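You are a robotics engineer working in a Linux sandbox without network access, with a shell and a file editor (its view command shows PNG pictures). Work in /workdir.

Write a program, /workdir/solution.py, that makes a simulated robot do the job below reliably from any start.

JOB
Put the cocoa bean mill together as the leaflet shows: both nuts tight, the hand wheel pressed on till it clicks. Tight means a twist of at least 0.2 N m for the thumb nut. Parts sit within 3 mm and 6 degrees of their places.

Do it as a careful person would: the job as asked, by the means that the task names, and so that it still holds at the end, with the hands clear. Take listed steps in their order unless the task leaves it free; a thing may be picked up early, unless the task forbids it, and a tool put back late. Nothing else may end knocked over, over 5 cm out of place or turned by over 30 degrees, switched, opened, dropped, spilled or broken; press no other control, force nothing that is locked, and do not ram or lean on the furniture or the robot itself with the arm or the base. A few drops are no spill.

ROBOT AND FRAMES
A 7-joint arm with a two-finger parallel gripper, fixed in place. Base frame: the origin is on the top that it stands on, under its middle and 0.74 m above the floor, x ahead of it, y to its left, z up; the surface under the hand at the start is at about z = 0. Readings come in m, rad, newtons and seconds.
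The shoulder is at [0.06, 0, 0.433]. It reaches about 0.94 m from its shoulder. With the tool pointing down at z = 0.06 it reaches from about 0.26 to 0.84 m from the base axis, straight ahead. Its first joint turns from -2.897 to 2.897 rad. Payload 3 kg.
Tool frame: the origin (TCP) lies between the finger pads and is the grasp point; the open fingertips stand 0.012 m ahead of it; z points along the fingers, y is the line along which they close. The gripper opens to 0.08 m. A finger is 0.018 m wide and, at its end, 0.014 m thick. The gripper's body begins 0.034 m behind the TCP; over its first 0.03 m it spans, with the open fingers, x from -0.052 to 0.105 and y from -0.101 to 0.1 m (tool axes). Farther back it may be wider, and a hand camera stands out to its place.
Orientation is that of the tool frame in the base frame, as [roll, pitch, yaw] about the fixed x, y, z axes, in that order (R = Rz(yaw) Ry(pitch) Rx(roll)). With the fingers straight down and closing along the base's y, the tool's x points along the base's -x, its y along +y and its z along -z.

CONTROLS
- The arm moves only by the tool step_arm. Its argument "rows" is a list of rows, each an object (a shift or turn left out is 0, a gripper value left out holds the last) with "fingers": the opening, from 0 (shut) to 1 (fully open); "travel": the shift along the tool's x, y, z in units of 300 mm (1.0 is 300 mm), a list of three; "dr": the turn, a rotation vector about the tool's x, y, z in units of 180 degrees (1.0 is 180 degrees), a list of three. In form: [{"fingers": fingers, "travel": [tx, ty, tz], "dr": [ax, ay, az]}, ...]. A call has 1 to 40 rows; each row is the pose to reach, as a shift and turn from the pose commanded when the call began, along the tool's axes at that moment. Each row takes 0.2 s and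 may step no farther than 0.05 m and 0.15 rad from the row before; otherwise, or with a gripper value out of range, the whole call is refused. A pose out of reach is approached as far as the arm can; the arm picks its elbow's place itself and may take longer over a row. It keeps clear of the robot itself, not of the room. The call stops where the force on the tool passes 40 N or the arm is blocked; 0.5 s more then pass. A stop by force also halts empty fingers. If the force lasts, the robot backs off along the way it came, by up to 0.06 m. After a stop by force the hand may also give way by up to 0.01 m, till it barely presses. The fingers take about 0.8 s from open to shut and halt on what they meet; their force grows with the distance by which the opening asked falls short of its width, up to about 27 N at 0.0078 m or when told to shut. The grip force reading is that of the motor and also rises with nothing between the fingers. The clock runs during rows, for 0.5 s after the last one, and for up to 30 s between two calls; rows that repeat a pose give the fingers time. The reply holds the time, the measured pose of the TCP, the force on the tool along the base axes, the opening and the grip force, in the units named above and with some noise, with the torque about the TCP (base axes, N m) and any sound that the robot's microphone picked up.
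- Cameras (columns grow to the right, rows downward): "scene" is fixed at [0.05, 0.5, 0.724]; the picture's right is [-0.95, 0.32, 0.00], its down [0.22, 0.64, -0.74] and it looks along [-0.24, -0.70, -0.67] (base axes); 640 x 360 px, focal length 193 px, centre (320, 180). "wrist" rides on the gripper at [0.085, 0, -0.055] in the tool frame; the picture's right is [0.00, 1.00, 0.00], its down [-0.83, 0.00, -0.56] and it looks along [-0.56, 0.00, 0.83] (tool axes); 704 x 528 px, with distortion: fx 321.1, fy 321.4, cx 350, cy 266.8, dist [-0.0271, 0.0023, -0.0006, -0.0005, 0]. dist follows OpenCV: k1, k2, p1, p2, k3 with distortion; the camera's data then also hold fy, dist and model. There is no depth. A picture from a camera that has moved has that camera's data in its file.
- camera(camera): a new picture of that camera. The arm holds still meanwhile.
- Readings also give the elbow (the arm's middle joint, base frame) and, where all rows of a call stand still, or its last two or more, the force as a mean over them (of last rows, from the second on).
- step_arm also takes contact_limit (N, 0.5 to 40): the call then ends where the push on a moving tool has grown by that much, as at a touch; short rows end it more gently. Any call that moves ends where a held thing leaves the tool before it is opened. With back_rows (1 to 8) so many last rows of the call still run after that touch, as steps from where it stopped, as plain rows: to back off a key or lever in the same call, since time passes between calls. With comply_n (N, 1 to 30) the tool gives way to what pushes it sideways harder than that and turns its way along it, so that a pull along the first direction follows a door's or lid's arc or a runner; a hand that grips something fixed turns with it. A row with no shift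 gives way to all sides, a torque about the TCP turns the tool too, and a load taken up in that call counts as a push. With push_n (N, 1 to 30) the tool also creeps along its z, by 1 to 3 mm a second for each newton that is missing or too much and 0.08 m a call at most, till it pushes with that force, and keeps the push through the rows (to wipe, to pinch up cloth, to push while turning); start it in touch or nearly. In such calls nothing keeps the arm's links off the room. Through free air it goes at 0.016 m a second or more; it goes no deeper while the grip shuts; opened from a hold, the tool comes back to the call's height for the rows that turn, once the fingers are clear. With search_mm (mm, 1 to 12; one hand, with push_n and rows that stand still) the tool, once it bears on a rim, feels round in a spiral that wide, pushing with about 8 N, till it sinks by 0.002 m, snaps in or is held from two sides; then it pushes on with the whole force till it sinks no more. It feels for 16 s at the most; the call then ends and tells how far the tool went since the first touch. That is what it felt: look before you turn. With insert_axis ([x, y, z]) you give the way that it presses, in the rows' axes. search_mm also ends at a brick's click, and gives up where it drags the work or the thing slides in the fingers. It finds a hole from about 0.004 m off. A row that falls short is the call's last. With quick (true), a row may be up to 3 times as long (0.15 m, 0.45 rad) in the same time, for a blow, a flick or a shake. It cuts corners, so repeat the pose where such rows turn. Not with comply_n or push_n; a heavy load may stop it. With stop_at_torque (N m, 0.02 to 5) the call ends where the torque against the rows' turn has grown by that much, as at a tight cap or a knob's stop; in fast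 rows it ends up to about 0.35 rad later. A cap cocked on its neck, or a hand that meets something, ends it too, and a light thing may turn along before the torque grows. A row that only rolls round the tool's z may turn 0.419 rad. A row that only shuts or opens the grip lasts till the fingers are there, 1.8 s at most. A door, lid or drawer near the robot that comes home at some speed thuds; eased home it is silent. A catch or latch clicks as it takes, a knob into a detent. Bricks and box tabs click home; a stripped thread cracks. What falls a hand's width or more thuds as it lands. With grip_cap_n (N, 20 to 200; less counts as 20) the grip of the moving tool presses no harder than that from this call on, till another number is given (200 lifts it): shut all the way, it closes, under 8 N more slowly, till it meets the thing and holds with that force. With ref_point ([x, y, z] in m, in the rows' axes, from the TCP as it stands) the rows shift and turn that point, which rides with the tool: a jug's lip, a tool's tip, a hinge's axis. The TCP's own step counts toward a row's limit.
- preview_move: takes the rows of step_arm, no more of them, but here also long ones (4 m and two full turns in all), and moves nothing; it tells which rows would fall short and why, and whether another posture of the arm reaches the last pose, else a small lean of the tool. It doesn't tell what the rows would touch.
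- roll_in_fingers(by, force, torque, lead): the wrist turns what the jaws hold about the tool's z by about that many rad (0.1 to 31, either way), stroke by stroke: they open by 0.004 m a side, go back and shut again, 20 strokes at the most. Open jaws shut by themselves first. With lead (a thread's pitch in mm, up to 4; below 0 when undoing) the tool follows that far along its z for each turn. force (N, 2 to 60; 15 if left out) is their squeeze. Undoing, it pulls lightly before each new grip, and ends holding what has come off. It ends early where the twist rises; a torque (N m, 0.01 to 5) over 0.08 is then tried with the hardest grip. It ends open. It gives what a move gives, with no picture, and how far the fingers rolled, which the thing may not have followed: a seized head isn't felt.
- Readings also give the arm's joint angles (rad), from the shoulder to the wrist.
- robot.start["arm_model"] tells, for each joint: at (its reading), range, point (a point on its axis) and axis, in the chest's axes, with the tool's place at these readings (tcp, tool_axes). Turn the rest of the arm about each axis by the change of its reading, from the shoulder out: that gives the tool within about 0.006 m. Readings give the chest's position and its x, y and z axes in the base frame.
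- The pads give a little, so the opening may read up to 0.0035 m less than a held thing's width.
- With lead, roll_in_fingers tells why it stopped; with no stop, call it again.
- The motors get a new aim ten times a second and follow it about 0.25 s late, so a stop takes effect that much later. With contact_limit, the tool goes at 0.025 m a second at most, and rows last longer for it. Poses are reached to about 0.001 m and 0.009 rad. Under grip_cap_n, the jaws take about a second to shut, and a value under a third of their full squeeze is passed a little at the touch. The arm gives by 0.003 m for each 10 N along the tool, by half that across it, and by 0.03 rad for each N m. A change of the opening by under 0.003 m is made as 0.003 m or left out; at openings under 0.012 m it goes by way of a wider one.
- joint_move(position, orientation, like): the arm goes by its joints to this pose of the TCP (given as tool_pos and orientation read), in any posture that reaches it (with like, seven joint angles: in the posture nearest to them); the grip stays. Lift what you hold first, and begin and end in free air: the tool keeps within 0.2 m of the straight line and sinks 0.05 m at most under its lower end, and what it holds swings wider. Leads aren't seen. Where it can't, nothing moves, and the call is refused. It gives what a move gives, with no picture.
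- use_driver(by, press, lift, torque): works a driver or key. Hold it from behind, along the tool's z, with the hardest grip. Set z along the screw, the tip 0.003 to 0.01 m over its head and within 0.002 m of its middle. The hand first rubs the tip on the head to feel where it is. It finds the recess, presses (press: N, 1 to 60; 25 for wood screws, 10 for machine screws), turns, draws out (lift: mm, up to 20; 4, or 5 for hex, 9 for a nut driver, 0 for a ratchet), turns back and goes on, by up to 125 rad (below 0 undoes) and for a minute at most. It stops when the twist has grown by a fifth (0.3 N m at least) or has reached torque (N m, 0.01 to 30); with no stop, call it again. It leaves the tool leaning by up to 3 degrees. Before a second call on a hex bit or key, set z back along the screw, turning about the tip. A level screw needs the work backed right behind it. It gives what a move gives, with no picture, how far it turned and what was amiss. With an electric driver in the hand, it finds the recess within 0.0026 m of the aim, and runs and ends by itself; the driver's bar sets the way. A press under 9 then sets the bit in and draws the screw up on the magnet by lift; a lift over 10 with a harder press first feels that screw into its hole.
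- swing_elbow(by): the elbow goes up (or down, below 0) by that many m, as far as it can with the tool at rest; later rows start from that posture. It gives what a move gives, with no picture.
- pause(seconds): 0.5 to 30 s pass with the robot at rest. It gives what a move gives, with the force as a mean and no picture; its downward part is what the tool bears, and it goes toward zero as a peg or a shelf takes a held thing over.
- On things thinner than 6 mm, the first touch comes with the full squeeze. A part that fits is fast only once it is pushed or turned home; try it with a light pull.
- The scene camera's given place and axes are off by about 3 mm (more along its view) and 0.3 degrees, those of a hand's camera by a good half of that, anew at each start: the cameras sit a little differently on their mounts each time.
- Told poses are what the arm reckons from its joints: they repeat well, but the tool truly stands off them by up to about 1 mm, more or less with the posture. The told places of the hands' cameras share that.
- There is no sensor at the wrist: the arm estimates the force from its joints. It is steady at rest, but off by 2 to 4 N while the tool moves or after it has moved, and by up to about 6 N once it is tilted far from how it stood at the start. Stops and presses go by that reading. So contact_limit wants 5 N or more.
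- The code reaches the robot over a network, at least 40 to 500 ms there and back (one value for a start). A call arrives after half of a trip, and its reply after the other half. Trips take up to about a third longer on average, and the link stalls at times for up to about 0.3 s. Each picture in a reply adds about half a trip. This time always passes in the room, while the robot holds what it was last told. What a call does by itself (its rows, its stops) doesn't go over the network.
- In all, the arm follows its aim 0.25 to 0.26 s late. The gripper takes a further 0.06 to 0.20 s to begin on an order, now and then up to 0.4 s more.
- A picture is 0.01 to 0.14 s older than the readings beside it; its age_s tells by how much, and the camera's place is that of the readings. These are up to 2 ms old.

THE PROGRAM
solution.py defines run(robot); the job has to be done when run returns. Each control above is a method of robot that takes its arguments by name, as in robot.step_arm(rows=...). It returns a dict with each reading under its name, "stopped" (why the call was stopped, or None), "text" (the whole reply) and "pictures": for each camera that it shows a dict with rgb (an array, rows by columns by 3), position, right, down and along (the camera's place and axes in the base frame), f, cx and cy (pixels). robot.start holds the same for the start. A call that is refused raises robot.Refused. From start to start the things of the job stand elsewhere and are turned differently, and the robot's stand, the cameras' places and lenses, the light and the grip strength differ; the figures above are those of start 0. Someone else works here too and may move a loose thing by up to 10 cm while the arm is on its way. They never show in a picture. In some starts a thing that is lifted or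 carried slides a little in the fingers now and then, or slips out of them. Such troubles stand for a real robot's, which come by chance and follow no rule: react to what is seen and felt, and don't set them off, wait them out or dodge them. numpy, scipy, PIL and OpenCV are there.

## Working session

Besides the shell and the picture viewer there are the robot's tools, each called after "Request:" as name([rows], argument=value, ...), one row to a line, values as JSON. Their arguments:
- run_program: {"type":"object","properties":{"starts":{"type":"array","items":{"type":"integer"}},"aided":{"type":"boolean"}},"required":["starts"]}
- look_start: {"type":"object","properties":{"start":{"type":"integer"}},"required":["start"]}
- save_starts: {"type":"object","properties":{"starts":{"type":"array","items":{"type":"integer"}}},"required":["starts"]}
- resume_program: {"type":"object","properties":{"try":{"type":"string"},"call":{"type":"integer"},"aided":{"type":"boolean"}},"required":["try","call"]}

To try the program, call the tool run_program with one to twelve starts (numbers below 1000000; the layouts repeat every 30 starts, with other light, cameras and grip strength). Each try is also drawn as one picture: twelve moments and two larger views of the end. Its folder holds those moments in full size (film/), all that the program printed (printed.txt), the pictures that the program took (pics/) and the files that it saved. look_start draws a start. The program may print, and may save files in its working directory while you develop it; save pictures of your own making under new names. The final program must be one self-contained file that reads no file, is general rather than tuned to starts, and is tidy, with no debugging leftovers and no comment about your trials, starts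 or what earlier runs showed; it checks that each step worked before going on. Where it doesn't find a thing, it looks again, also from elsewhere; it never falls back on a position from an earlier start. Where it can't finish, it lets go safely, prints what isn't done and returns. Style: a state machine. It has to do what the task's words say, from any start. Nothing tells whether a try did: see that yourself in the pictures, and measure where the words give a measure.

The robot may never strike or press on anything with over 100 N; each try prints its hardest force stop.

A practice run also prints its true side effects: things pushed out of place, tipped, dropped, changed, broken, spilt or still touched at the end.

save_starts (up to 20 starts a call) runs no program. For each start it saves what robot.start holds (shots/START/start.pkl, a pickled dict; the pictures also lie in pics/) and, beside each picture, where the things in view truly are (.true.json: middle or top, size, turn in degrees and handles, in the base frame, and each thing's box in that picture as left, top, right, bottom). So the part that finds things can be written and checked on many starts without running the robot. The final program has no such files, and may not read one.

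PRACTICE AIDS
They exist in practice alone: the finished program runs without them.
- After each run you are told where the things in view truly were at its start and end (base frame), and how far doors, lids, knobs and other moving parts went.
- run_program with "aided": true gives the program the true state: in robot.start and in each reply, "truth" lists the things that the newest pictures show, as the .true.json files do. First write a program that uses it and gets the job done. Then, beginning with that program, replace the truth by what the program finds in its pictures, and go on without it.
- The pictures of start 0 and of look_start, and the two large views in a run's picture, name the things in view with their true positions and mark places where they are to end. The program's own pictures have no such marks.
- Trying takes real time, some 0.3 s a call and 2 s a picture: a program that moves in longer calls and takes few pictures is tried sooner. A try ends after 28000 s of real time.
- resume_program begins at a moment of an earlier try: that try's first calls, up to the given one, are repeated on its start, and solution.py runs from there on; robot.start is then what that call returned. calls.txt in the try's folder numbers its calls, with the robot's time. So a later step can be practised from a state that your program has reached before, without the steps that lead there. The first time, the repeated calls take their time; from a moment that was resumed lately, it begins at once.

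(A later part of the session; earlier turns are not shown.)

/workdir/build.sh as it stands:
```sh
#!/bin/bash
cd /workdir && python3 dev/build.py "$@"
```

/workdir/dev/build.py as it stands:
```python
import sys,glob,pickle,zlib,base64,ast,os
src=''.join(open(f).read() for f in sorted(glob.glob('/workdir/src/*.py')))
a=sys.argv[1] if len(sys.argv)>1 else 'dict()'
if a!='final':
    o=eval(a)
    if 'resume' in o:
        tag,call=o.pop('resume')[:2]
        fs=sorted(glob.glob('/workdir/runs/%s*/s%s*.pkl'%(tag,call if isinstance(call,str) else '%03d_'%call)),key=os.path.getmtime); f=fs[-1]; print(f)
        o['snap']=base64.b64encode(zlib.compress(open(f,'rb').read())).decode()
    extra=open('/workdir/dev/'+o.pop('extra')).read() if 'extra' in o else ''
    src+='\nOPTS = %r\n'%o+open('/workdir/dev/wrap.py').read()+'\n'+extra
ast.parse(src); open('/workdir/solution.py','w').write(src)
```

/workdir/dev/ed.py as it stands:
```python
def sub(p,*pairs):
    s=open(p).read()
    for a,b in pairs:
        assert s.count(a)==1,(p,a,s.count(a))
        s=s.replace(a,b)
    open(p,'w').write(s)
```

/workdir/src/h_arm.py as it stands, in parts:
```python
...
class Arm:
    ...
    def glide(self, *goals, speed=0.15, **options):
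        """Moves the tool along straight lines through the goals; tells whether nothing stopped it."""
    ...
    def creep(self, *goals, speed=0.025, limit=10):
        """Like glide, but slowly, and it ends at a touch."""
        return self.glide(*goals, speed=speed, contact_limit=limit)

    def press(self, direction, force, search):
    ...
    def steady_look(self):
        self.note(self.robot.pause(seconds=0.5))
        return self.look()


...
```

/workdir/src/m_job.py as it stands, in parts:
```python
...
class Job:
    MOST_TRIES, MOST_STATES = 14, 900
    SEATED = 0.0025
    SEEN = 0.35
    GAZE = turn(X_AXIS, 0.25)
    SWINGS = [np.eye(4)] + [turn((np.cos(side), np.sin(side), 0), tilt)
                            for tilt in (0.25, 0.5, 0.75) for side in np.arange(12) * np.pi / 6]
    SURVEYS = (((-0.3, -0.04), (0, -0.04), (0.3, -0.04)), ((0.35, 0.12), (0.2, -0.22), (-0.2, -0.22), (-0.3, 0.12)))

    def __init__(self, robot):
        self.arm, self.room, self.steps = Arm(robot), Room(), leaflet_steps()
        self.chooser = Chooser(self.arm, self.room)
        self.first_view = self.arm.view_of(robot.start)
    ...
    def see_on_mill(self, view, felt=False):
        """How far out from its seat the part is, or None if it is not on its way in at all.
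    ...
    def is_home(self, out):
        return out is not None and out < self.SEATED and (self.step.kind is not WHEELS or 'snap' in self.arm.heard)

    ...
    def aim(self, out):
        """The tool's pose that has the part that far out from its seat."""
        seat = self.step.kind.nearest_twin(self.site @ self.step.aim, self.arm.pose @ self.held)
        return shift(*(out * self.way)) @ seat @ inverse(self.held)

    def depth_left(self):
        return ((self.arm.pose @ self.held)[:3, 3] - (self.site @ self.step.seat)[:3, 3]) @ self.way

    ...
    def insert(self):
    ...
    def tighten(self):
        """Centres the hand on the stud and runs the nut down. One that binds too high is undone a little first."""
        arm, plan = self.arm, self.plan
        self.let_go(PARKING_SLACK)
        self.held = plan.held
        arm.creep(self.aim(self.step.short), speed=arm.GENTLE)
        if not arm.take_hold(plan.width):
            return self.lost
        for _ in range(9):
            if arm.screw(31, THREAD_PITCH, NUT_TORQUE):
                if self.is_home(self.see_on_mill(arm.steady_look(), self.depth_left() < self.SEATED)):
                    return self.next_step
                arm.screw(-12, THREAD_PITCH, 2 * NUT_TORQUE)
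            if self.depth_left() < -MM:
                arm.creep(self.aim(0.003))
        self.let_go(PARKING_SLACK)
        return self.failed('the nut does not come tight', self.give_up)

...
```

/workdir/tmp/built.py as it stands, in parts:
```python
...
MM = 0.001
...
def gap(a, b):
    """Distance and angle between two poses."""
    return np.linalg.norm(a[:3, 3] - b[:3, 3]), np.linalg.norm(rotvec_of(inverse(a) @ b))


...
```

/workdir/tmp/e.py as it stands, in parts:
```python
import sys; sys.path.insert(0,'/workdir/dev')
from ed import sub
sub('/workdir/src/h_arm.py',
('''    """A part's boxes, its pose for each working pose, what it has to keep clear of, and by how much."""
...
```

```bash
cd /workdir && python3 - <<'EOF'
import sys; sys.path.insert(0,'/workdir/dev')
from ed import sub
sub('/workdir/src/m_job.py',('''                if self.is_home(self.see_on_mill(arm.steady_look(), self.depth_left() < self.SEATED)):
''','''                if self.is_home(self.see_on_mill(arm.steady_look(), felt=True)):
'''),('''            if self.depth_left() < -MM:
                arm.creep(self.aim(0.003))
''','''            if self.depth_left() < self.OVER_BAR:
                arm.creep(self.aim(self.OVER_BAR))
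'''),('''    SEATED = 0.0025
''','''    SEATED = 0.0025
    OVER_BAR = 0.0035      # how far above its hold on a seated nut the hand stays, so as not to brush the clamp bar
'''))
sub('/workdir/src/h_arm.py',('''        """Like glide, but slowly, and it ends at a touch."""
        return self.glide(*goals, speed=speed, contact_limit=limit)
''','''        """Like glide, but slowly, and it ends at a touch. It makes up for an aim that a push has left astray."""
        slowly = functools.partial(self.glide, speed=speed, contact_limit=limit)
        return slowly(*goals) and (gap(self.pose, goals[-1])[0] < 0.003 or slowly(goals[-1]))
'''))
EOF
grep -h -A12 "^\[level\]" runs/022_start7[2-6]/log.txt | cut -c1-170; grep -h "see_on_mill" runs/022_start*/log.txt | awk '{print $3}' | sort | uniq -c | tr '\n' ' '
```

```text
[level] nib pan t=944 #356 real 1009 
   #357 step_arm {'contact_limit': 6} -> [   0.1 -179.1   20.1] F[ 0.9  0.5 -0.1] w17.9 
   #358 step_arm  -> [  -0.2 -179.1   20.1] F[-0.3  1.9  0.8] w22.1 
   #359 step_arm {'contact_limit': 10} -> [  -0.1 -179.5   19.1] F[0.2 1.  1.5] w22.1 
   #360 step_arm  -> [  -0.2 -179.3   19.1] F[ 0.4 -0.1  1.7] w17.9 
   #361 step_arm {'contact_limit': 10} -> [   0.2 -179.6   27.3] F[-2.1 -0.9 -1.8] w17.9 
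[insert] nib pan t=951 #361 real 1016 
   #362 step_arm {'contact_limit': 10} -> [   0.7 -118.    28.5] F[ 1.9  0.1 -0.9] w17.9 
   depth left 56.4
[leave_halfway] nib pan t=957 #362 real 1024 
   #363 step_arm  -> [   0.6 -118.1   28.3] F[2.  0.5 0.3] w22.1 
   #364 step_arm  -> [  -0.2 -179.5   27.9] F[ 0.2  0.1 -1.1] w22.1 
   #365 step_arm  -> [   0.8 -179.2  145.3] F[-0.8  0.   0.2] w22.1 
--
[level] nib pan t=956 #399 real 1031 
   #400 step_arm {'contact_limit': 6} -> [   0.2 -179.5   19.5] F[0.2 0.5 0.3] w18.1 
   #401 step_arm  -> [   0.1 -179.5   19.5] F[0.3 0.7 0.9] w22.0 
   #402 step_arm {'contact_limit': 10} -> [   0.1 -179.5   19.5] F[0.3 0.7 0.9] w22.0 
   #403 step_arm  -> [  -0.1 -179.7   19.5] F[0.  0.8 1.2] w18.1 
   #404 step_arm {'contact_limit': 10} -> [   0.  -179.7   27.5] F[ 0.6  1.3 -0.9] w18.1 
[insert] nib pan t=962 #404 real 1037 
   #405 step_arm {'contact_limit': 10} -> [  -0.7 -117.5   27.8] F[-0.2  0.9 -1.4] w18.1 
   depth left 56.0
[leave_halfway] nib pan t=968 #405 real 1045 
   #406 step_arm  -> [   0.2 -116.9   27.7] F[-0.1  1.2 -0.4] w22.0 
   #407 step_arm  -> [  -0.1 -179.8   27.7] F[ 1.5  1.  -0.3] w22.0 
   #408 step_arm  -> [   1.  -180.4  144.6] F[1.5 0.7 0.1] w22.0 
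--
[level] nib pan t=881 #361 real 955 
   #362 step_arm {'contact_limit': 6} -> [   0.4 -180.    20. ] F[1.2 3.1 1.2] w18.1 stopped in row 5: TOUCH
   #363 step_arm  -> [   0.4 -180.    19.9] F[1.4 3.  0.9] w22.0 
   #364 step_arm {'contact_limit': 10} -> [  -0.2 -179.    19.9] F[0.2 3.5 1.2] w22.0 
   #365 step_arm  -> [  -0.9 -179.4   19.6] F[-0.3  3.2  1.5] w18.1 
   #366 step_arm {'contact_limit': 10} -> [   0.  -179.3   27.9] F[0.8 2.6 0.3] w18.1 
[insert] nib pan t=888 #366 real 962 
   #367 step_arm {'contact_limit': 10} -> [  -0.3 -117.9   26.9] F[ 0.5  2.6 -0.3] w18.1 
   depth left 56.5
[leave_halfway] nib pan t=894 #367 real 970 
   #368 step_arm  -> [  -0.3 -118.    27. ] F[0.6 2.8 0.2] w22.0 
   #369 step_arm  -> [  -0.2 -179.5   26.9] F[-0.2  0.8  0.6] w22.0 
   #370 step_arm  -> [   0.2 -179.8  144.8] F[-0.5  2.2 -0.2] w22.0 
--
[level] nib pan t=1064 #422 real 1126 
   #423 step_arm {'contact_limit': 6} -> [  -0.2 -179.6   19.8] F[ 0.6 -1.3  0.6] w18.1 
   #424 step_arm  -> [  -0.2 -179.6   19.9] F[ 0.  -1.5  1.3] w22.0 
   #425 step_arm {'contact_limit': 10} -> [  -0.2 -179.6   19.9] F[ 0.1 -1.5  1.2] w22.0 
   #426 step_arm  -> [   0.3 -179.5   19.8] F[-0.3 -2.4  6.1] w18.1 
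   #427 step_arm {'contact_limit': 10} -> [  -0.1 -180.    27.7] F[-0.1 -1.8  0.1] w18.1 
[insert] nib pan t=1071 #427 real 1133 
   #428 step_arm {'contact_limit': 10} -> [   0.8 -117.4   27.2] F[ 0.7 -1.6  0.4] w18.1 
   depth left 56.0
[leave_halfway] nib pan t=1077 #428 real 1141 
   #429 step_arm  -> [   0.7 -117.4   27.2] F[ 0.8 -1.   1.3] w22.0 
   #430 step_arm  -> [   0.4 -179.8   26.8] F[ 1.3 -1.6 -0.1] w22.0 
   #431 step_arm  -> [  -0.1 -179.   144.9] F[-0.2 -1.5  0.5] w22.0 
--
[level] nib pan t=1111 #449 real 1204 
   #450 step_arm {'contact_limit': 6} -> [   0.5 -179.8   20.1] F[-0.5 -2.  -0.3] w17.9 
   #451 step_arm  -> [   0.3 -179.9   19.4] F[-1.1 -1.7 -0.7] w22.1 
   #452 step_arm {'contact_limit': 10} -> [   0.3 -179.8   19.4] F[-1.  -1.7 -0.6] w22.1 
   #453 step_arm  -> [   0.2 -179.8   19.4] F[-0.3 -1.6 -0.6] w17.9 
   #454 step_arm {'contact_limit': 10} -> [  -0.1 -179.3   28.3] F[-0.3 -1.8 -2.5] w17.9 
[insert] nib pan t=1118 #454 real 1211 
   #455 step_arm {'contact_limit': 10} -> [   0.1 -117.4   26.6] F[-0.4 -1.5 -0.9] w17.9 
   depth left 56.0
[leave_halfway] nib pan t=1124 #455 real 1219 
   #456 step_arm  -> [   0.1 -117.5   26.6] F[-0.3 -1.5 -0.2] w22.1 
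   #457 step_arm  -> [   0.2 -180.    27.1] F[-0.6 -0.7  0.4] w22.1 
   #458 step_arm  -> [   0.2 -179.2  144.5] F[ 0.2 -1.3 -0.2] w22.1 
      1 0.34       1 0.35       2 0.36       1 0.40       1 0.41       1 0.42       1 0.44       2 0.45       3 0.47       1 0.49       1 0.51       1 0.54       3 0.55       1 0.56       2 0.57       4 0.58       3 0.59       4 0.60       5 0.61       6 0.62       3 0.63       3 0.64       2 0.65       4 0.66       1 0.67       3 0.68       4 0.69       5 0.70       3 0.71       7 0.72       4 0.73       3 0.74       2 0.75       3 0.76       1 0.77       2 0.78       1 0.79       4 0.80       2 0.81       1 0.84       2 0.85       2 0.87       1 0.88       1 0.90       4 0.91       2 0.92       5 0.93       2 0.94       3 0.95       1 0.96       1 0.98 
```

```bash
cd /workdir && grep -h -A22 "^\[push_home\]" runs/022_start7[2-9]/log.txt | grep -v "pause\|joint_move" | cut -c1-170 | head -90
```

```text
[push_home] nib pan t=962 #365 real 1028 
   #366 step_arm  -> [   1.  -179.3  145.1] F[-0.9 -0.1  0. ] w0.0 
   #368 step_arm {'contact_limit': 10} -> [   0.  -149.4   25.5] F[2.  1.3 1. ] w0.0 
   #369 step_arm {'contact_limit': 8} -> [ -0.7 -82.1  24.2] F[ 1.3 -0.1 -1.9] w0.0 
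   #370 step_arm  -> [  -1.  -148.6   24.1] F[-1.5  1.   0.1] w0.0 
   #371 step_arm  -> [  -0.1 -148.5  140.2] F[ 1.   0.1 -0.3] w0.0 
   p070 see_mill 0.60 n703 at [0.2 0.3 0.2] moved [0.2 0.3 0.2] rot [ 0.  -0.   0.1]
   p070 see_on_mill 0.56 n152 at [0.2 2.5 5.8] moved [0.  1.2 0.1] rot [0.3 0.5 0.3]
[next_step] nib pan t=987 #375 real 1051 
   #376 step_arm {'contact_limit': 10} -> [ 68.6 -77.9 151.1] F[0.7 1.1 1. ] w0.0 
[choose]  t=990 #376 real 1052 
[finish]  t=990 #376 real 1052 
The mill is put together.
--
[push_home] nib pan t=972 #408 real 1048 
   #409 step_arm  -> [   0.8 -180.5  144.6] F[1.6 0.7 0.2] w0.0 
   #411 step_arm {'contact_limit': 10} -> [  -0.4 -149.    25.8] F[ 1.2 -0.4  1. ] w0.0 
   #412 step_arm {'contact_limit': 8} -> [ -0.1 -81.8  24.5] F[-1.7  0.1  0.1] w0.0 
   #413 step_arm  -> [  -0.3 -148.8   24.9] F[ 1.6 -0.4 -0.2] w0.0 
   #414 step_arm  -> [  -0.  -148.2  140.4] F[ 0.6 -0.4  0.3] w0.0 
   p078 see_mill 0.51 n679 at [0.4 0.4 0.1] moved [0.4 0.4 0.1] rot [ 0.  -0.   0.1]
   p078 see_on_mill 0.44 n148 at [0.1 2.4 5.8] moved [-0.3  1.   0.1] rot [ 0.3 -0.5 -0.4]
[next_step] nib pan t=1000 #418 real 1071 
[choose]  t=1000 #418 real 1071 
[finish]  t=1000 #418 real 1071 
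The mill is put together.
--
[push_home] nib pan t=899 #370 real 974 
   #371 step_arm  -> [   0.1 -179.8  144.6] F[-0.3  2.4  0.2] w0.0 
   #376 step_arm {'contact_limit': 10} -> [   0.2 -149.3   25. ] F[-0.7  3.3  0.7] w0.0 
   #377 step_arm {'contact_limit': 8} -> [ -0.6 -82.5  25.1] F[-0.9  3.4  0.9] w0.0 
   #378 step_arm  -> [  -0.1 -148.4   25.1] F[-0.1  1.3  1. ] w0.0 
   #379 step_arm  -> [   0.5 -149.7  140.5] F[-0.9  1.4 -1. ] w0.0 
   p070 see_mill 0.60 n691 at [ 0.2  0.4 -0.1] moved [ 0.2  0.4 -0.1] rot [ 0.  -0.1 -0. ]
   p070 see_on_mill 0.49 n153 at [0.1 2.2 5.6] moved [-0.1  0.8  0.1] rot [-0.2  0.2  0. ]
[next_step] nib pan t=929 #385 real 999 
[choose]  t=929 #385 real 999 
[finish]  t=929 #385 real 999 
The mill is put together.
--
[push_home] nib pan t=1083 #431 real 1145 
   #432 step_arm  -> [  -0.2 -178.9  144.5] F[ 0.4 -1.7  0.8] w0.0 
   #435 step_arm {'contact_limit': 10} -> [   0.6 -150.6   24.3] F[-0.7 -0.3  0.6] w0.0 
   #436 step_arm {'contact_limit': 8} -> [ -0.2 -82.6  24.4] F[-1.4  0.3  0.9] w0.0 
   #437 step_arm  -> [  -0.1 -148.7   24. ] F[ 0.2 -1.3  0.9] w0.0 
   #438 step_arm  -> [  70.  -166.8  143. ] F[ 0.3 -1.9  1.2] w0.0 
   p084 see_mill 0.66 n689 at [ 0.2  0.3 -0.3] moved [ 0.2  0.3 -0.3] rot [ 0.   0.  -0.1]
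   p084 see_on_mill 0.47 n156 at [0.3 2.1 5.6] moved [0.  0.8 0.3] rot [-0.1  0.6  0.3]
[next_step] nib pan t=1120 #442 real 1173 
[choose]  t=1120 #442 real 1173 
[finish]  t=1120 #442 real 1173 
The mill is put together.
--
[push_home] nib pan t=1129 #458 real 1222 
   #459 step_arm  -> [   0.2 -179.2  144.5] F[ 0.2 -1.3 -0.1] w0.0 
   #461 step_arm {'contact_limit': 10} -> [  -0.3 -150.    24.6] F[-1.1 -0.7  0.3] w0.0 
   #462 step_arm {'contact_limit': 8} -> [  0.1 -82.3  25.4] F[-0.6 -4.7 -0.4] w0.0 
   #463 step_arm  -> [  -0.5 -148.3   25.8] F[-0.7 -2.1  0.5] w0.0 
   #464 step_arm  -> [  -0.2 -148.7  140. ] F[-0.4 -2.2  0.3] w0.0 
   p085 see_mill 0.61 n757 at [ 0.1  0.2 -0.5] moved [ 0.1  0.2 -0.5] rot [ 0. -0. -0.]
   p085 see_on_mill 0.55 n140 at [-0.3  1.8  5.4] moved [-0.4  0.6  0.3] rot [-0.2 -0.2  1.2]
[next_step] nib pan t=1151 #467 real 1240 
[choose]  t=1151 #467 real 1240 
[finish]  t=1151 #467 real 1240 
The mill is put together.
--
[push_home] nib pan t=964 #420 real 1055 
   #421 step_arm  -> [  -0.6 -179.4  144. ] F[0.3 1.8 0.5] w0.0 
   #423 step_arm {'contact_limit': 10} -> [  -0.1 -148.8   25.1] F[-1.7 -0.3 -1.6] w0.0 
   #424 step_arm {'contact_limit': 8} -> [  0.1 -82.3  25.1] F[ 0.1 -0.9 -0.8] w0.0 
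   #425 step_arm  -> [   0.2 -149.3   24.9] F[ 0.2  0.9 -0.7] w0.0 
   #426 step_arm  -> [  -0.7 -148.4  140.6] F[ 0.2  0.7 -1. ] w0.0 
   p081 see_mill 0.60 n789 at [ 0.2 -0.   0.1] moved [ 0.2 -0.   0.1] rot [-0.  -0.  -0.1]
   p081 see_on_mill 0.57 n137 at [-0.1  0.9  6.2] moved [-0.3 -0.1  0.5] rot [-0.9 -0.4  1.1]
[next_step] nib pan t=985 #429 real 1074 
[choose]  t=985 #429 real 1074 
[finish]  t=985 #429 real 1074 
The mill is put together.
--
[push_home] nib pan t=904 #348 real 989 
   #349 step_arm  -> [   0.  -179.6  144.7] F[-1.6  1.3 -0.4] w0.0 
   #351 step_arm {'contact_limit': 10} -> [  -0.3 -149.5   25.1] F[-1.2  0.1  0.9] w0.0 
   #352 step_arm {'contact_limit': 8} -> [  0.1 -82.7  25.3] F[-2.3 -4.3  1.2] w0.0 
   #353 step_arm  -> [   0.5 -148.8   25. ] F[-1.2  0.8  0.5] w0.0 
   #354 step_arm  -> [  -0.3 -149.1  140.9] F[-0.4  1.7  0.5] w0.0 
   p064 see_mill 0.60 n753 at [-0.   0.2 -0.3] moved [-0.   0.2 -0.3] rot [-0.  -0.  -0.1]
   p064 see_on_mill 0.51 n139 at [-0.3  1.4  5.7] moved [-0.3  0.2  0.4] rot [-0.4 -0.7  1.3]
[next_step] nib pan t=926 #357 real 1008 
[choose]  t=926 #357 real 1008 
[finish]  t=926 #357 real 1008 
```

```bash
cd /workdir && ./build.sh "dict(verbose=1, limit=2400)"
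```

```text
(no output)
```

Request:
run_program(starts=[83,84,85,86,87,88,89,90,91,92,93,100], aided=true)

```text
start 83: the program ran to its end; ended at 1330 s after 573 calls; force stops 0; side effects: none; picture: runs/025_start83/film.png
truly, at the start (base frame, m): brass bearing block middle [0.756, -0.47, 0.009], turned -85.0 degrees; clamp bar middle [0.715, -0.05, 0.006], turned -127.0 degrees; brass bearing block middle [0.615, -0.393, 0.009], turned -103.0 degrees; clamp bar middle [0.561, -0.143, 0.006], turned -25.0 degrees; drive roller middle [0.748, -0.246, 0.027], turned 98.0 degrees; idle roller middle [0.765, -0.311, 0.027], turned 98.0 degrees; bean hopper middle [0.232, -0.076, 0.054], turned -97.0 degrees; nib pan middle [0.218, -0.353, 0.015], turned 142.0 degrees; thumb nut middle [0.588, -0.345, 0.008], turned -173.0 degrees; thumb nut middle [0.329, -0.25, 0.008], turned -7.0 degrees; hand wheel middle [0.026, -0.307, 0.015], turned 42.0 degrees; leaflet middle [0.475, -0.589, 0.133], turned 179.0 degrees
truly, at the end (base frame, m): clamp bar middle [0.522, -0.267, 0.086], turned 180.0 degrees; brass bearing block middle [0.522, -0.267, 0.071], turned -180.0 degrees; clamp bar middle [0.419, -0.268, 0.086], turned -180.0 degrees; drive roller middle [0.462, -0.249, 0.074], turned 90.0 degrees; idle roller middle [0.47, -0.286, 0.074], turned 90.0 degrees; bean hopper middle [0.469, -0.267, 0.098], turned 0.0 degrees; nib pan middle [0.47, -0.257, 0.021], turned 180.0 degrees; thumb nut middle [0.521, -0.268, 0.099], turned 174.0 degrees; thumb nut middle [0.419, -0.268, 0.099], turned -56.0 degrees; hand wheel middle [0.393, -0.249, 0.074], turned 90.0 degrees; roller rest middle [0.761, -0.277, 0.015], turned -172.0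 degrees; leaflet middle [0.475, -0.589, 0.133], turned 179.0 degrees
[mislay] right bearing block t=95 #55 real 94 the part is not where it was
[mislay] left clamp bar t=331 #191 real 325 the part slipped from the fingers
[back_off] bean hopper t=986 #395 real 924 the fingers met something
[back_off] bean hopper t=1040 #423 real 969 the fingers met something
[back_off] bean hopper t=1090 #449 real 1013 the fingers met something
[mislay] nib pan t=1226 #519 real 1128 the part slipped from the fingers
[finish]  t=1330 #573 real 1207

start 84: the program ran to its end; ended at 945 s after 384 calls; force stops 0; side effects: none; picture: runs/025_start84/film.png
truly, at the start (base frame, m): brass bearing block middle [0.247, 0.116, 0.009], turned -16.0 degrees; clamp bar middle [0.527, -0.306, 0.006], turned 30.0 degrees; brass bearing block middle [0.385, 0.102, 0.009], turned -25.0 degrees; clamp bar middle [0.432, 0.041, 0.006], turned 16.0 degrees; drive roller middle [0.275, -0.037, 0.027], turned -129.0 degrees; idle roller middle [0.309, 0.02, 0.027], turned -129.0 degrees; bean hopper middle [0.78, -0.339, 0.054], turned 53.0 degrees; nib pan middle [0.698, -0.19, 0.015], turned -106.0 degrees; thumb nut middle [0.395, -0.086, 0.008], turned 84.0 degrees; thumb nut middle [0.646, -0.275, 0.008], turned 134.0 degrees; hand wheel middle [0.601, -0.426, 0.015], turned -143.0 degrees; leaflet middle [0.699, 0.124, 0.133], turned -49.0 degrees
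truly, at the end (base frame, m): brass bearing block middle [0.565, -0.187, 0.071], turned -45.0 degrees; clamp bar middle [0.565, -0.186, 0.086], turned -45.0 degrees; brass bearing block middle [0.493, -0.114, 0.071], turned 135.0 degrees; clamp bar middle [0.493, -0.113, 0.086], turned -45.0 degrees; drive roller middle [0.521, -0.169, 0.074], turned -135.0 degrees; idle roller middle [0.542, -0.136, 0.074], turned 45.0 degrees; bean hopper middle [0.529, -0.15, 0.098], turned 135.0 degrees; nib pan middle [0.521, -0.158, 0.021], turned -45.0 degrees; thumb nut middle [0.565, -0.186, 0.099], turned 76.0 degrees; thumb nut middle [0.493, -0.114, 0.099], turned 27.0 degrees; hand wheel middle [0.571, -0.218, 0.074], turned 45.0 degrees; roller rest middle [0.288, -0.006, 0.015], turned -39.0 degrees; leaflet middle [0.699, 0.124, 0.133], turned -49.0 degrees
[finish]  t=945 #384 real 960

start 85: the program ran to its end; ended at 1052 s after 422 calls; force stops 0; side effects: none; picture: runs/025_start85/film.png
truly, at the start (base frame, m): brass bearing block middle [0.509, 0.06, 0.009], turned -29.0 degrees; clamp bar middle [0.557, 0.148, 0.006], turned 56.0 degrees; brass bearing block middle [0.393, 0.078, 0.009], turned 108.0 degrees; drive roller middle [0.216, 0.2, 0.027], turned -104.0 degrees; bean hopper middle [0.845, 0.006, 0.054], turned -107.0 degrees; nib pan middle [0.67, 0.272, 0.015], turned -31.0 degrees; thumb nut middle [0.56, 0.233, 0.008], turned -39.0 degrees; thumb nut middle [0.771, 0.356, 0.008], turned 34.0 degrees; hand wheel middle [0.634, 0.044, 0.015], turned -16.0 degrees
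truly, at the end (base frame, m): brass bearing block middle [0.378, 0.168, 0.071], turned -178.0 degrees; clamp bar middle [0.379, 0.168, 0.086], turned -1.0 degrees; brass bearing block middle [0.481, 0.168, 0.071], turned 180.0 degrees; clamp bar middle [0.481, 0.168, 0.086], turned -180.0 degrees; drive roller middle [0.439, 0.149, 0.074], turned 90.0 degrees; idle roller middle [0.43, 0.187, 0.074], turned -90.0 degrees; bean hopper middle [0.43, 0.168, 0.098], turned 0.0 degrees; nib pan middle [0.429, 0.157, 0.021], turned 0.0 degrees; thumb nut middle [0.379, 0.168, 0.099], turned -137.0 degrees; thumb nut middle [0.481, 0.168, 0.099], turned -94.0 degrees; hand wheel middle [0.508, 0.149, 0.074], turned -90.0 degrees; roller rest middle [0.215, 0.233, 0.015], turned -14.0 degrees; leaflet middle [0.413, 0.5, 0.133], turned -1.0 degrees
[back_out] idle roller t=294 #161 real 309 the part does not go in
[finish]  t=1052 #422 real 993

start 86: the program ran to its end; ended at 1125 s after 424 calls; force stops 0; side effects: none; picture: runs/025_start86/film.png
truly, at the start (base frame, m): brass bearing block middle [0.354, -0.172, 0.009], turned 77.0 degrees; clamp bar middle [0.611, -0.396, 0.006], turned 87.0 degrees; brass bearing block middle [0.442, -0.325, 0.009], turned -148.0 degrees; clamp bar middle [0.506, -0.077, 0.006], turned 58.0 degrees; drive roller middle [0.279, -0.023, 0.027], turned -171.0 degrees; idle roller middle [0.342, -0.004, 0.027], turned -171.0 degrees; bean hopper middle [0.632, -0.558, 0.054], turned -26.0 degrees; nib pan middle [0.812, -0.388, 0.015], turned 166.0 degrees; thumb nut middle [0.522, -0.41, 0.008], turned -76.0 degrees; thumb nut middle [0.631, -0.331, 0.008], turned -150.0 degrees; hand wheel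 middle [0.607, -0.161, 0.015], turned 152.0 degrees
truly, at the end (base frame, m): brass bearing block middle [0.493, -0.185, 0.071], turned 135.0 degrees; clamp bar middle [0.565, -0.257, 0.086], turned 135.0 degrees; brass bearing block middle [0.565, -0.257, 0.071], turned 135.0 degrees; clamp bar middle [0.492, -0.184, 0.086], turned -45.0 degrees; drive roller middle [0.522, -0.24, 0.074], turned 45.0 degrees; idle roller middle [0.542, -0.208, 0.075], turned 45.0 degrees; bean hopper middle [0.529, -0.22, 0.098], turned 135.0 degrees; nib pan middle [0.521, -0.228, 0.021], turned -45.0 degrees; thumb nut middle [0.493, -0.184, 0.099], turned -77.0 degrees; thumb nut middle [0.565, -0.257, 0.099], turned 109.0 degrees; hand wheel middle [0.571, -0.289, 0.074], turned -135.0 degrees; leaflet middle [0.682, 0.055, 0.133], turned -40.0 degrees; roller rest middle [0.309, -0.009, 0.015], turned -81.0 degrees
[mislay] right bearing block t=122 #61 real 112 the part is not where it was
[finish]  t=1125 #424 real 1063

start 87: the program ran to its end; ended at 922 s after 369 calls; force stops 0; side effects: none; picture: runs/025_start87/film.png
truly, at the start (base frame, m): brass bearing block middle [0.303, -0.024, 0.009], turned 7.0 degrees; clamp bar middle [0.499, 0.23, 0.006], turned 12.0 degrees; brass bearing block middle [0.807, 0.371, 0.009], turned -112.0 degrees; clamp bar middle [0.491, -0.054, 0.006], turned -175.0 degrees; drive roller middle [0.668, 0.227, 0.027], turned 120.0 degrees; idle roller middle [0.709, 0.174, 0.027], turned 120.0 degrees; bean hopper middle [0.278, -0.307, 0.054], turned -3.0 degrees; nib pan middle [0.346, -0.15, 0.015], turned 99.0 degrees; thumb nut middle [0.424, 0.265, 0.008], turned 88.0 degrees; hand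 wheel middle [0.332, 0.152, 0.015], turned -172.0 degrees
truly, at the end (base frame, m): brass bearing block middle [0.488, 0.109, 0.071], turned 45.0 degrees; clamp bar middle [0.488, 0.108, 0.086], turned 45.0 degrees; brass bearing block middle [0.415, 0.036, 0.071], turned -135.0 degrees; clamp bar middle [0.415, 0.036, 0.086], turned -135.0 degrees; drive roller middle [0.432, 0.08, 0.074], turned 135.0 degrees; idle roller middle [0.464, 0.059, 0.074], turned 135.0 degrees; bean hopper middle [0.451, 0.072, 0.098], turned 45.0 degrees; nib pan middle [0.444, 0.08, 0.021], turned -135.0 degrees; thumb nut middle [0.487, 0.108, 0.099], turned 45.0 degrees; thumb nut middle [0.415, 0.036, 0.099], turned -166.0 degrees; hand wheel middle [0.383, 0.03, 0.074], turned 135.0 degrees; roller rest middle [0.692, 0.204, 0.015], turned -150.0 degrees; leaflet middle [0.649, -0.145, 0.133], turned -139.0 degrees
[mislay] right bearing block t=111 #62 real 117 the part is not where it was
[finish]  t=922 #369 real 898

start 88: the program ran to its end; ended at 1155 s after 511 calls; force stops 0; side effects: none; picture: runs/025_start88/film.png
truly, at the start (base frame, m): brass bearing block middle [0.4, -0.246, 0.009], turned -1.0 degrees; clamp bar middle [0.613, -0.141, 0.006], turned 179.0 degrees; brass bearing block middle [0.267, -0.14, 0.009], turned 70.0 degrees; idle roller middle [0.347, 0.084, 0.027], turned -154.0 degrees; bean hopper middle [0.697, -0.533, 0.054], turned 45.0 degrees; nib pan middle [0.699, -0.297, 0.015], turned -46.0 degrees; thumb nut middle [0.751, -0.379, 0.008], turned -155.0 degrees; thumb nut middle [0.456, -0.306, 0.008], turned 73.0 degrees; hand wheel middle [0.602, -0.473, 0.015], turned 176.0 degrees; roller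 rest middle [0.317, 0.068, 0.015], turned -64.0 degrees
truly, at the end (base frame, m): brass bearing block middle [0.565, -0.257, 0.071], turned 135.0 degrees; clamp bar middle [0.565, -0.257, 0.086], turned 135.0 degrees; brass bearing block middle [0.492, -0.184, 0.071], turned 135.0 degrees; clamp bar middle [0.493, -0.185, 0.086], turned 135.0 degrees; drive roller middle [0.522, -0.24, 0.074], turned -135.0 degrees; idle roller middle [0.542, -0.207, 0.074], turned 45.0 degrees; bean hopper middle [0.528, -0.22, 0.098], turned 135.0 degrees; nib pan middle [0.521, -0.227, 0.021], turned -45.0 degrees; thumb nut middle [0.565, -0.257, 0.099], turned 175.0 degrees; thumb nut middle [0.493, -0.184, 0.099], turned 63.0 degrees; hand wheel middle [0.571, -0.289, 0.074], turned 45.0 degrees; leaflet middle [0.805, -0.086, 0.133], turned -36.0 degrees
[mislay] right thumb nut t=591 #271 real 571 the part slipped from the fingers
[finish]  t=1155 #511 real 1070

start 89: the program ran to its end; ended at 877 s after 354 calls; force stops 0; side effects: none; picture: runs/025_start89/film.png
truly, at the start (base frame, m): brass bearing block middle [0.145, -0.423, 0.009], turned -99.0 degrees; clamp bar middle [0.17, -0.297, 0.006], turned 177.0 degrees; brass bearing block middle [0.357, -0.559, 0.009], turned -7.0 degrees; clamp bar middle [0.32, -0.303, 0.006], turned 14.0 degrees; drive roller middle [0.238, -0.127, 0.027], turned -171.0 degrees; idle roller middle [0.301, -0.108, 0.027], turned -171.0 degrees; bean hopper middle [0.3, -0.839, 0.054], turned -135.0 degrees; nib pan middle [0.239, -0.7, 0.015], turned -98.0 degrees; thumb nut middle [0.412, -0.51, 0.008], turned 16.0 degrees; thumb nut middle [0.089, -0.75, 0.008], turned -126.0 degrees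; hand wheel middle [0.118, -0.636, 0.015], turned 27.0 degrees
truly, at the end (base frame, m): brass bearing block middle [0.267, -0.429, 0.071], turned 90.0 degrees; clamp bar middle [0.268, -0.532, 0.086], turned 90.0 degrees; brass bearing block middle [0.268, -0.532, 0.071], turned -91.0 degrees; clamp bar middle [0.267, -0.43, 0.086], turned -91.0 degrees; drive roller middle [0.249, -0.489, 0.074], turned 180.0 degrees; idle roller middle [0.287, -0.48, 0.074], turned -180.0 degrees; bean hopper middle [0.268, -0.48, 0.098], turned 90.0 degrees; nib pan middle [0.258, -0.48, 0.021], turned -90.0 degrees; thumb nut middle [0.268, -0.429, 0.099], turned -11.0 degrees; thumb nut middle [0.268, -0.531, 0.099], turned -132.0 degrees; hand wheel middle [0.248, -0.558, 0.074], turned 180.0 degrees; roller rest middle [0.268, -0.113, 0.015], turned -81.0 degrees; leaflet middle [0.605, -0.55, 0.133], turned -90.0 degrees
[finish]  t=877 #354 real 830

start 90: the program ran to its end; ended at 1064 s after 403 calls; force stops 0; side effects: none; picture: runs/025_start90/film.png
truly, at the start (base frame, m): brass bearing block middle [0.352, -0.122, 0.009], turned -173.0 degrees; clamp bar middle [0.54, 0.017, 0.006], turned 151.0 degrees; brass bearing block middle [0.271, -0.062, 0.009], turned 96.0 degrees; clamp bar middle [0.491, -0.257, 0.006], turned -115.0 degrees; drive roller middle [0.275, 0.079, 0.027], turned -113.0 degrees; idle roller middle [0.292, 0.144, 0.027], turned -113.0 degrees; bean hopper middle [0.728, -0.461, 0.054], turned 165.0 degrees; nib pan middle [0.76, -0.24, 0.015], turned 35.0 degrees; thumb nut middle [0.639, -0.114, 0.008], turned 38.0 degrees; thumb nut middle [0.566, -0.035, 0.008], turned -17.0 degrees; hand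 wheel middle [0.638, -0.284, 0.015], turned 40.0 degrees
truly, at the end (base frame, m): brass bearing block middle [0.53, -0.151, 0.071], turned -45.0 degrees; clamp bar middle [0.457, -0.078, 0.086], turned -46.0 degrees; brass bearing block middle [0.457, -0.078, 0.071], turned 135.0 degrees; clamp bar middle [0.53, -0.15, 0.086], turned -45.0 degrees; drive roller middle [0.486, -0.134, 0.074], turned 45.0 degrees; idle roller middle [0.507, -0.1, 0.074], turned 45.0 degrees; bean hopper middle [0.494, -0.114, 0.098], turned -45.0 degrees; nib pan middle [0.487, -0.122, 0.021], turned -45.0 degrees; thumb nut middle [0.457, -0.078, 0.099], turned 18.0 degrees; thumb nut middle [0.53, -0.151, 0.099], turned -1.0 degrees; hand wheel middle [0.535, -0.183, 0.074], turned -135.0 degrees; leaflet middle [0.631, 0.169, 0.133], turned -40.0 degrees; roller rest middle [0.279, 0.112, 0.015], turned -23.0 degrees
[back_off] right clamp bar t=365 #189 real 373 the fingers missed the part
[finish]  t=1064 #403 real 984

start 91: the program ran to its end; ended at 1038 s after 377 calls; force stops 0; side effects: none; picture: runs/025_start91/film.png
truly, at the start (base frame, m): brass bearing block middle [0.574, 0.059, 0.009], turned -38.0 degrees; clamp bar middle [0.487, -0.03, 0.006], turned 63.0 degrees; brass bearing block middle [0.376, 0.316, 0.009], turned -49.0 degrees; clamp bar middle [0.284, 0.318, 0.006], turned -144.0 degrees; drive roller middle [0.309, -0.045, 0.027], turned -24.0 degrees; idle roller middle [0.245, -0.026, 0.027], turned -24.0 degrees; bean hopper middle [0.812, 0.42, 0.054], turned 32.0 degrees; nib pan middle [0.476, 0.428, 0.015], turned -52.0 degrees; thumb nut middle [0.351, 0.143, 0.008], turned 47.0 degrees; thumb nut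 middle [0.597, 0.246, 0.008], turned -32.0 degrees; hand wheel middle [0.554, 0.169, 0.015], turned -14.0 degrees; leaflet middle [0.243, 0.51, 0.133], turned 41.0 degrees
truly, at the end (base frame, m): brass bearing block middle [0.432, 0.245, 0.071], turned -135.0 degrees; clamp bar middle [0.431, 0.245, 0.086], turned 45.0 degrees; brass bearing block middle [0.504, 0.318, 0.071], turned -135.0 degrees; clamp bar middle [0.504, 0.319, 0.086], turned 45.0 degrees; drive roller middle [0.487, 0.274, 0.074], turned -45.0 degrees; idle roller middle [0.455, 0.295, 0.074], turned 135.0 degrees; bean hopper middle [0.468, 0.281, 0.098], turned -135.0 degrees; nib pan middle [0.476, 0.275, 0.021], turned 45.0 degrees; thumb nut middle [0.504, 0.318, 0.099], turned 34.0 degrees; thumb nut middle [0.432, 0.246, 0.099], turned -106.0 degrees; hand wheel middle [0.536, 0.324, 0.074], turned 135.0 degrees; leaflet middle [0.243, 0.51, 0.133], turned 41.0 degrees
[finish]  t=1038 #377 real 991

start 92: the program ran to its end; ended at 963 s after 395 calls; force stops 0; side effects: none; picture: runs/025_start92/film.png
truly, at the start (base frame, m): brass bearing block middle [0.468, 0.097, 0.009], turned 88.0 degrees; clamp bar middle [0.527, 0.039, 0.006], turned -72.0 degrees; brass bearing block middle [0.292, -0.106, 0.009], turned 93.0 degrees; drive roller middle [0.262, 0.055, 0.027], turned -54.0 degrees; idle roller middle [0.216, 0.103, 0.027], turned -54.0 degrees; bean hopper middle [0.715, 0.477, 0.054], turned 74.0 degrees; nib pan middle [0.555, 0.322, 0.015], turned -101.0 degrees; thumb nut middle [0.671, 0.206, 0.008], turned 141.0 degrees; hand wheel middle [0.525, 0.172, 0.015], turned 12.0 degrees; roller rest middle [0.236, 0.075, 0.015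], turned 36.0 degrees
truly, at the end (base frame, m): brass bearing block middle [0.434, 0.247, 0.071], turned 45.0 degrees; clamp bar middle [0.361, 0.174, 0.086], turned 45.0 degrees; brass bearing block middle [0.361, 0.175, 0.071], turned -135.0 degrees; clamp bar middle [0.433, 0.247, 0.086], turned -135.0 degrees; drive roller middle [0.417, 0.204, 0.074], turned -45.0 degrees; idle roller middle [0.384, 0.224, 0.074], turned 135.0 degrees; bean hopper middle [0.398, 0.211, 0.098], turned -135.0 degrees; nib pan middle [0.404, 0.204, 0.021], turned 45.0 degrees; thumb nut middle [0.433, 0.247, 0.099], turned 150.0 degrees; thumb nut middle [0.361, 0.175, 0.099], turned -143.0 degrees; hand wheel middle [0.466, 0.253, 0.074], turned -45.0 degrees; roller rest middle [0.236, 0.076, 0.015], turned 36.0 degrees; leaflet middle [0.185, 0.44, 0.133], turned 45.0 degrees
[finish]  t=963 #395 real 969

start 93: the program ran to its end; ended at 1001 s after 399 calls; force stops 0; side effects: none; picture: runs/025_start93/film.png
truly, at the start (base frame, m): brass bearing block middle [0.51, 0.41, 0.009], turned -79.0 degrees; clamp bar middle [0.256, 0.415, 0.006], turned 35.0 degrees; brass bearing block middle [0.475, 0.064, 0.009], turned -8.0 degrees; clamp bar middle [0.259, 0.025, 0.006], turned 129.0 degrees; drive roller middle [0.245, 0.256, 0.027], turned -97.0 degrees; idle roller middle [0.243, 0.323, 0.027], turned -97.0 degrees; bean hopper middle [0.841, 0.388, 0.054], turned -150.0 degrees; nib pan middle [0.387, 0.403, 0.015], turned 98.0 degrees; thumb nut middle [0.682, 0.357, 0.008], turned 85.0 degrees; thumb nut middle [0.53, 0.125, 0.008], turned 18.0 degrees; hand wheel middle [0.643, 0.241, 0.015], turned 138.0 degrees; roller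 rest middle [0.239, 0.289, 0.015], turned -7.0 degrees
truly, at the end (base frame, m): clamp bar middle [0.429, 0.267, 0.086], turned 0.0 degrees; brass bearing block middle [0.429, 0.268, 0.071], turned 0.0 degrees; clamp bar middle [0.531, 0.267, 0.086], turned 180.0 degrees; drive roller middle [0.489, 0.249, 0.074], turned -90.0 degrees; idle roller middle [0.481, 0.287, 0.074], turned -90.0 degrees; bean hopper middle [0.48, 0.268, 0.098], turned 0.0 degrees; nib pan middle [0.479, 0.258, 0.021], turned 0.0 degrees; thumb nut middle [0.531, 0.268, 0.099], turned 40.0 degrees; thumb nut middle [0.429, 0.268, 0.099], turned 12.0 degrees; hand wheel middle [0.558, 0.249, 0.074], turned -90.0 degrees; roller rest middle [0.24, 0.289, 0.015], turned -7.0 degrees; leaflet middle [0.5, 0.583, 0.133], turned -3.0 degrees
[mislay] left bearing block t=61 #31 real 50 the part is not where it was
[finish]  t=1000 #399 real 958

start 100: the program ran to its end; ended at 1120 s after 427 calls; force stops 0; side effects: none; picture: runs/025_start100/film.png
truly, at the start (base frame, m): brass bearing block middle [0.337, 0.21, 0.009], turned 167.0 degrees; clamp bar middle [0.374, 0.114, 0.006], turned -57.0 degrees; brass bearing block middle [0.489, -0.112, 0.009], turned 91.0 degrees; clamp bar middle [0.468, 0.121, 0.006], turned -23.0 degrees; drive roller middle [0.637, 0.204, 0.027], turned 139.0 degrees; idle roller middle [0.692, 0.168, 0.027], turned 139.0 degrees; bean hopper middle [0.316, -0.167, 0.054], turned 127.0 degrees; nib pan middle [0.116, -0.345, 0.015], turned -75.0 degrees; thumb nut middle [0.042, -0.246, 0.008], turned 73.0 degrees; thumb nut middle [0.195, -0.028, 0.008], turned -47.0 degrees; hand wheel middle [0.286, 0.115, 0.015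], turned 127.0 degrees; leaflet middle [0.602, -0.229, 0.133], turned -131.0 degrees
truly, at the end (base frame, m): brass bearing block middle [0.417, 0.038, 0.071], turned 45.0 degrees; clamp bar middle [0.345, -0.035, 0.086], turned 45.0 degrees; brass bearing block middle [0.345, -0.035, 0.071], turned 45.0 degrees; clamp bar middle [0.416, 0.038, 0.086], turned 45.0 degrees; drive roller middle [0.361, 0.009, 0.074], turned 135.0 degrees; idle roller middle [0.394, -0.012, 0.074], turned 135.0 degrees; bean hopper middle [0.381, 0.002, 0.098], turned 45.0 degrees; nib pan middle [0.373, 0.009, 0.021], turned -135.0 degrees; thumb nut middle [0.416, 0.037, 0.099], turned -100.0 degrees; thumb nut middle [0.344, -0.035, 0.099], turned -176.0 degrees; hand wheel middle [0.312, -0.04, 0.074], turned 135.0 degrees; roller rest middle [0.667, 0.19, 0.015], turned -131.0 degrees; leaflet middle [0.602, -0.229, 0.133], turned -131.0 degrees
[finish]  t=1120 #424 real 1099
```

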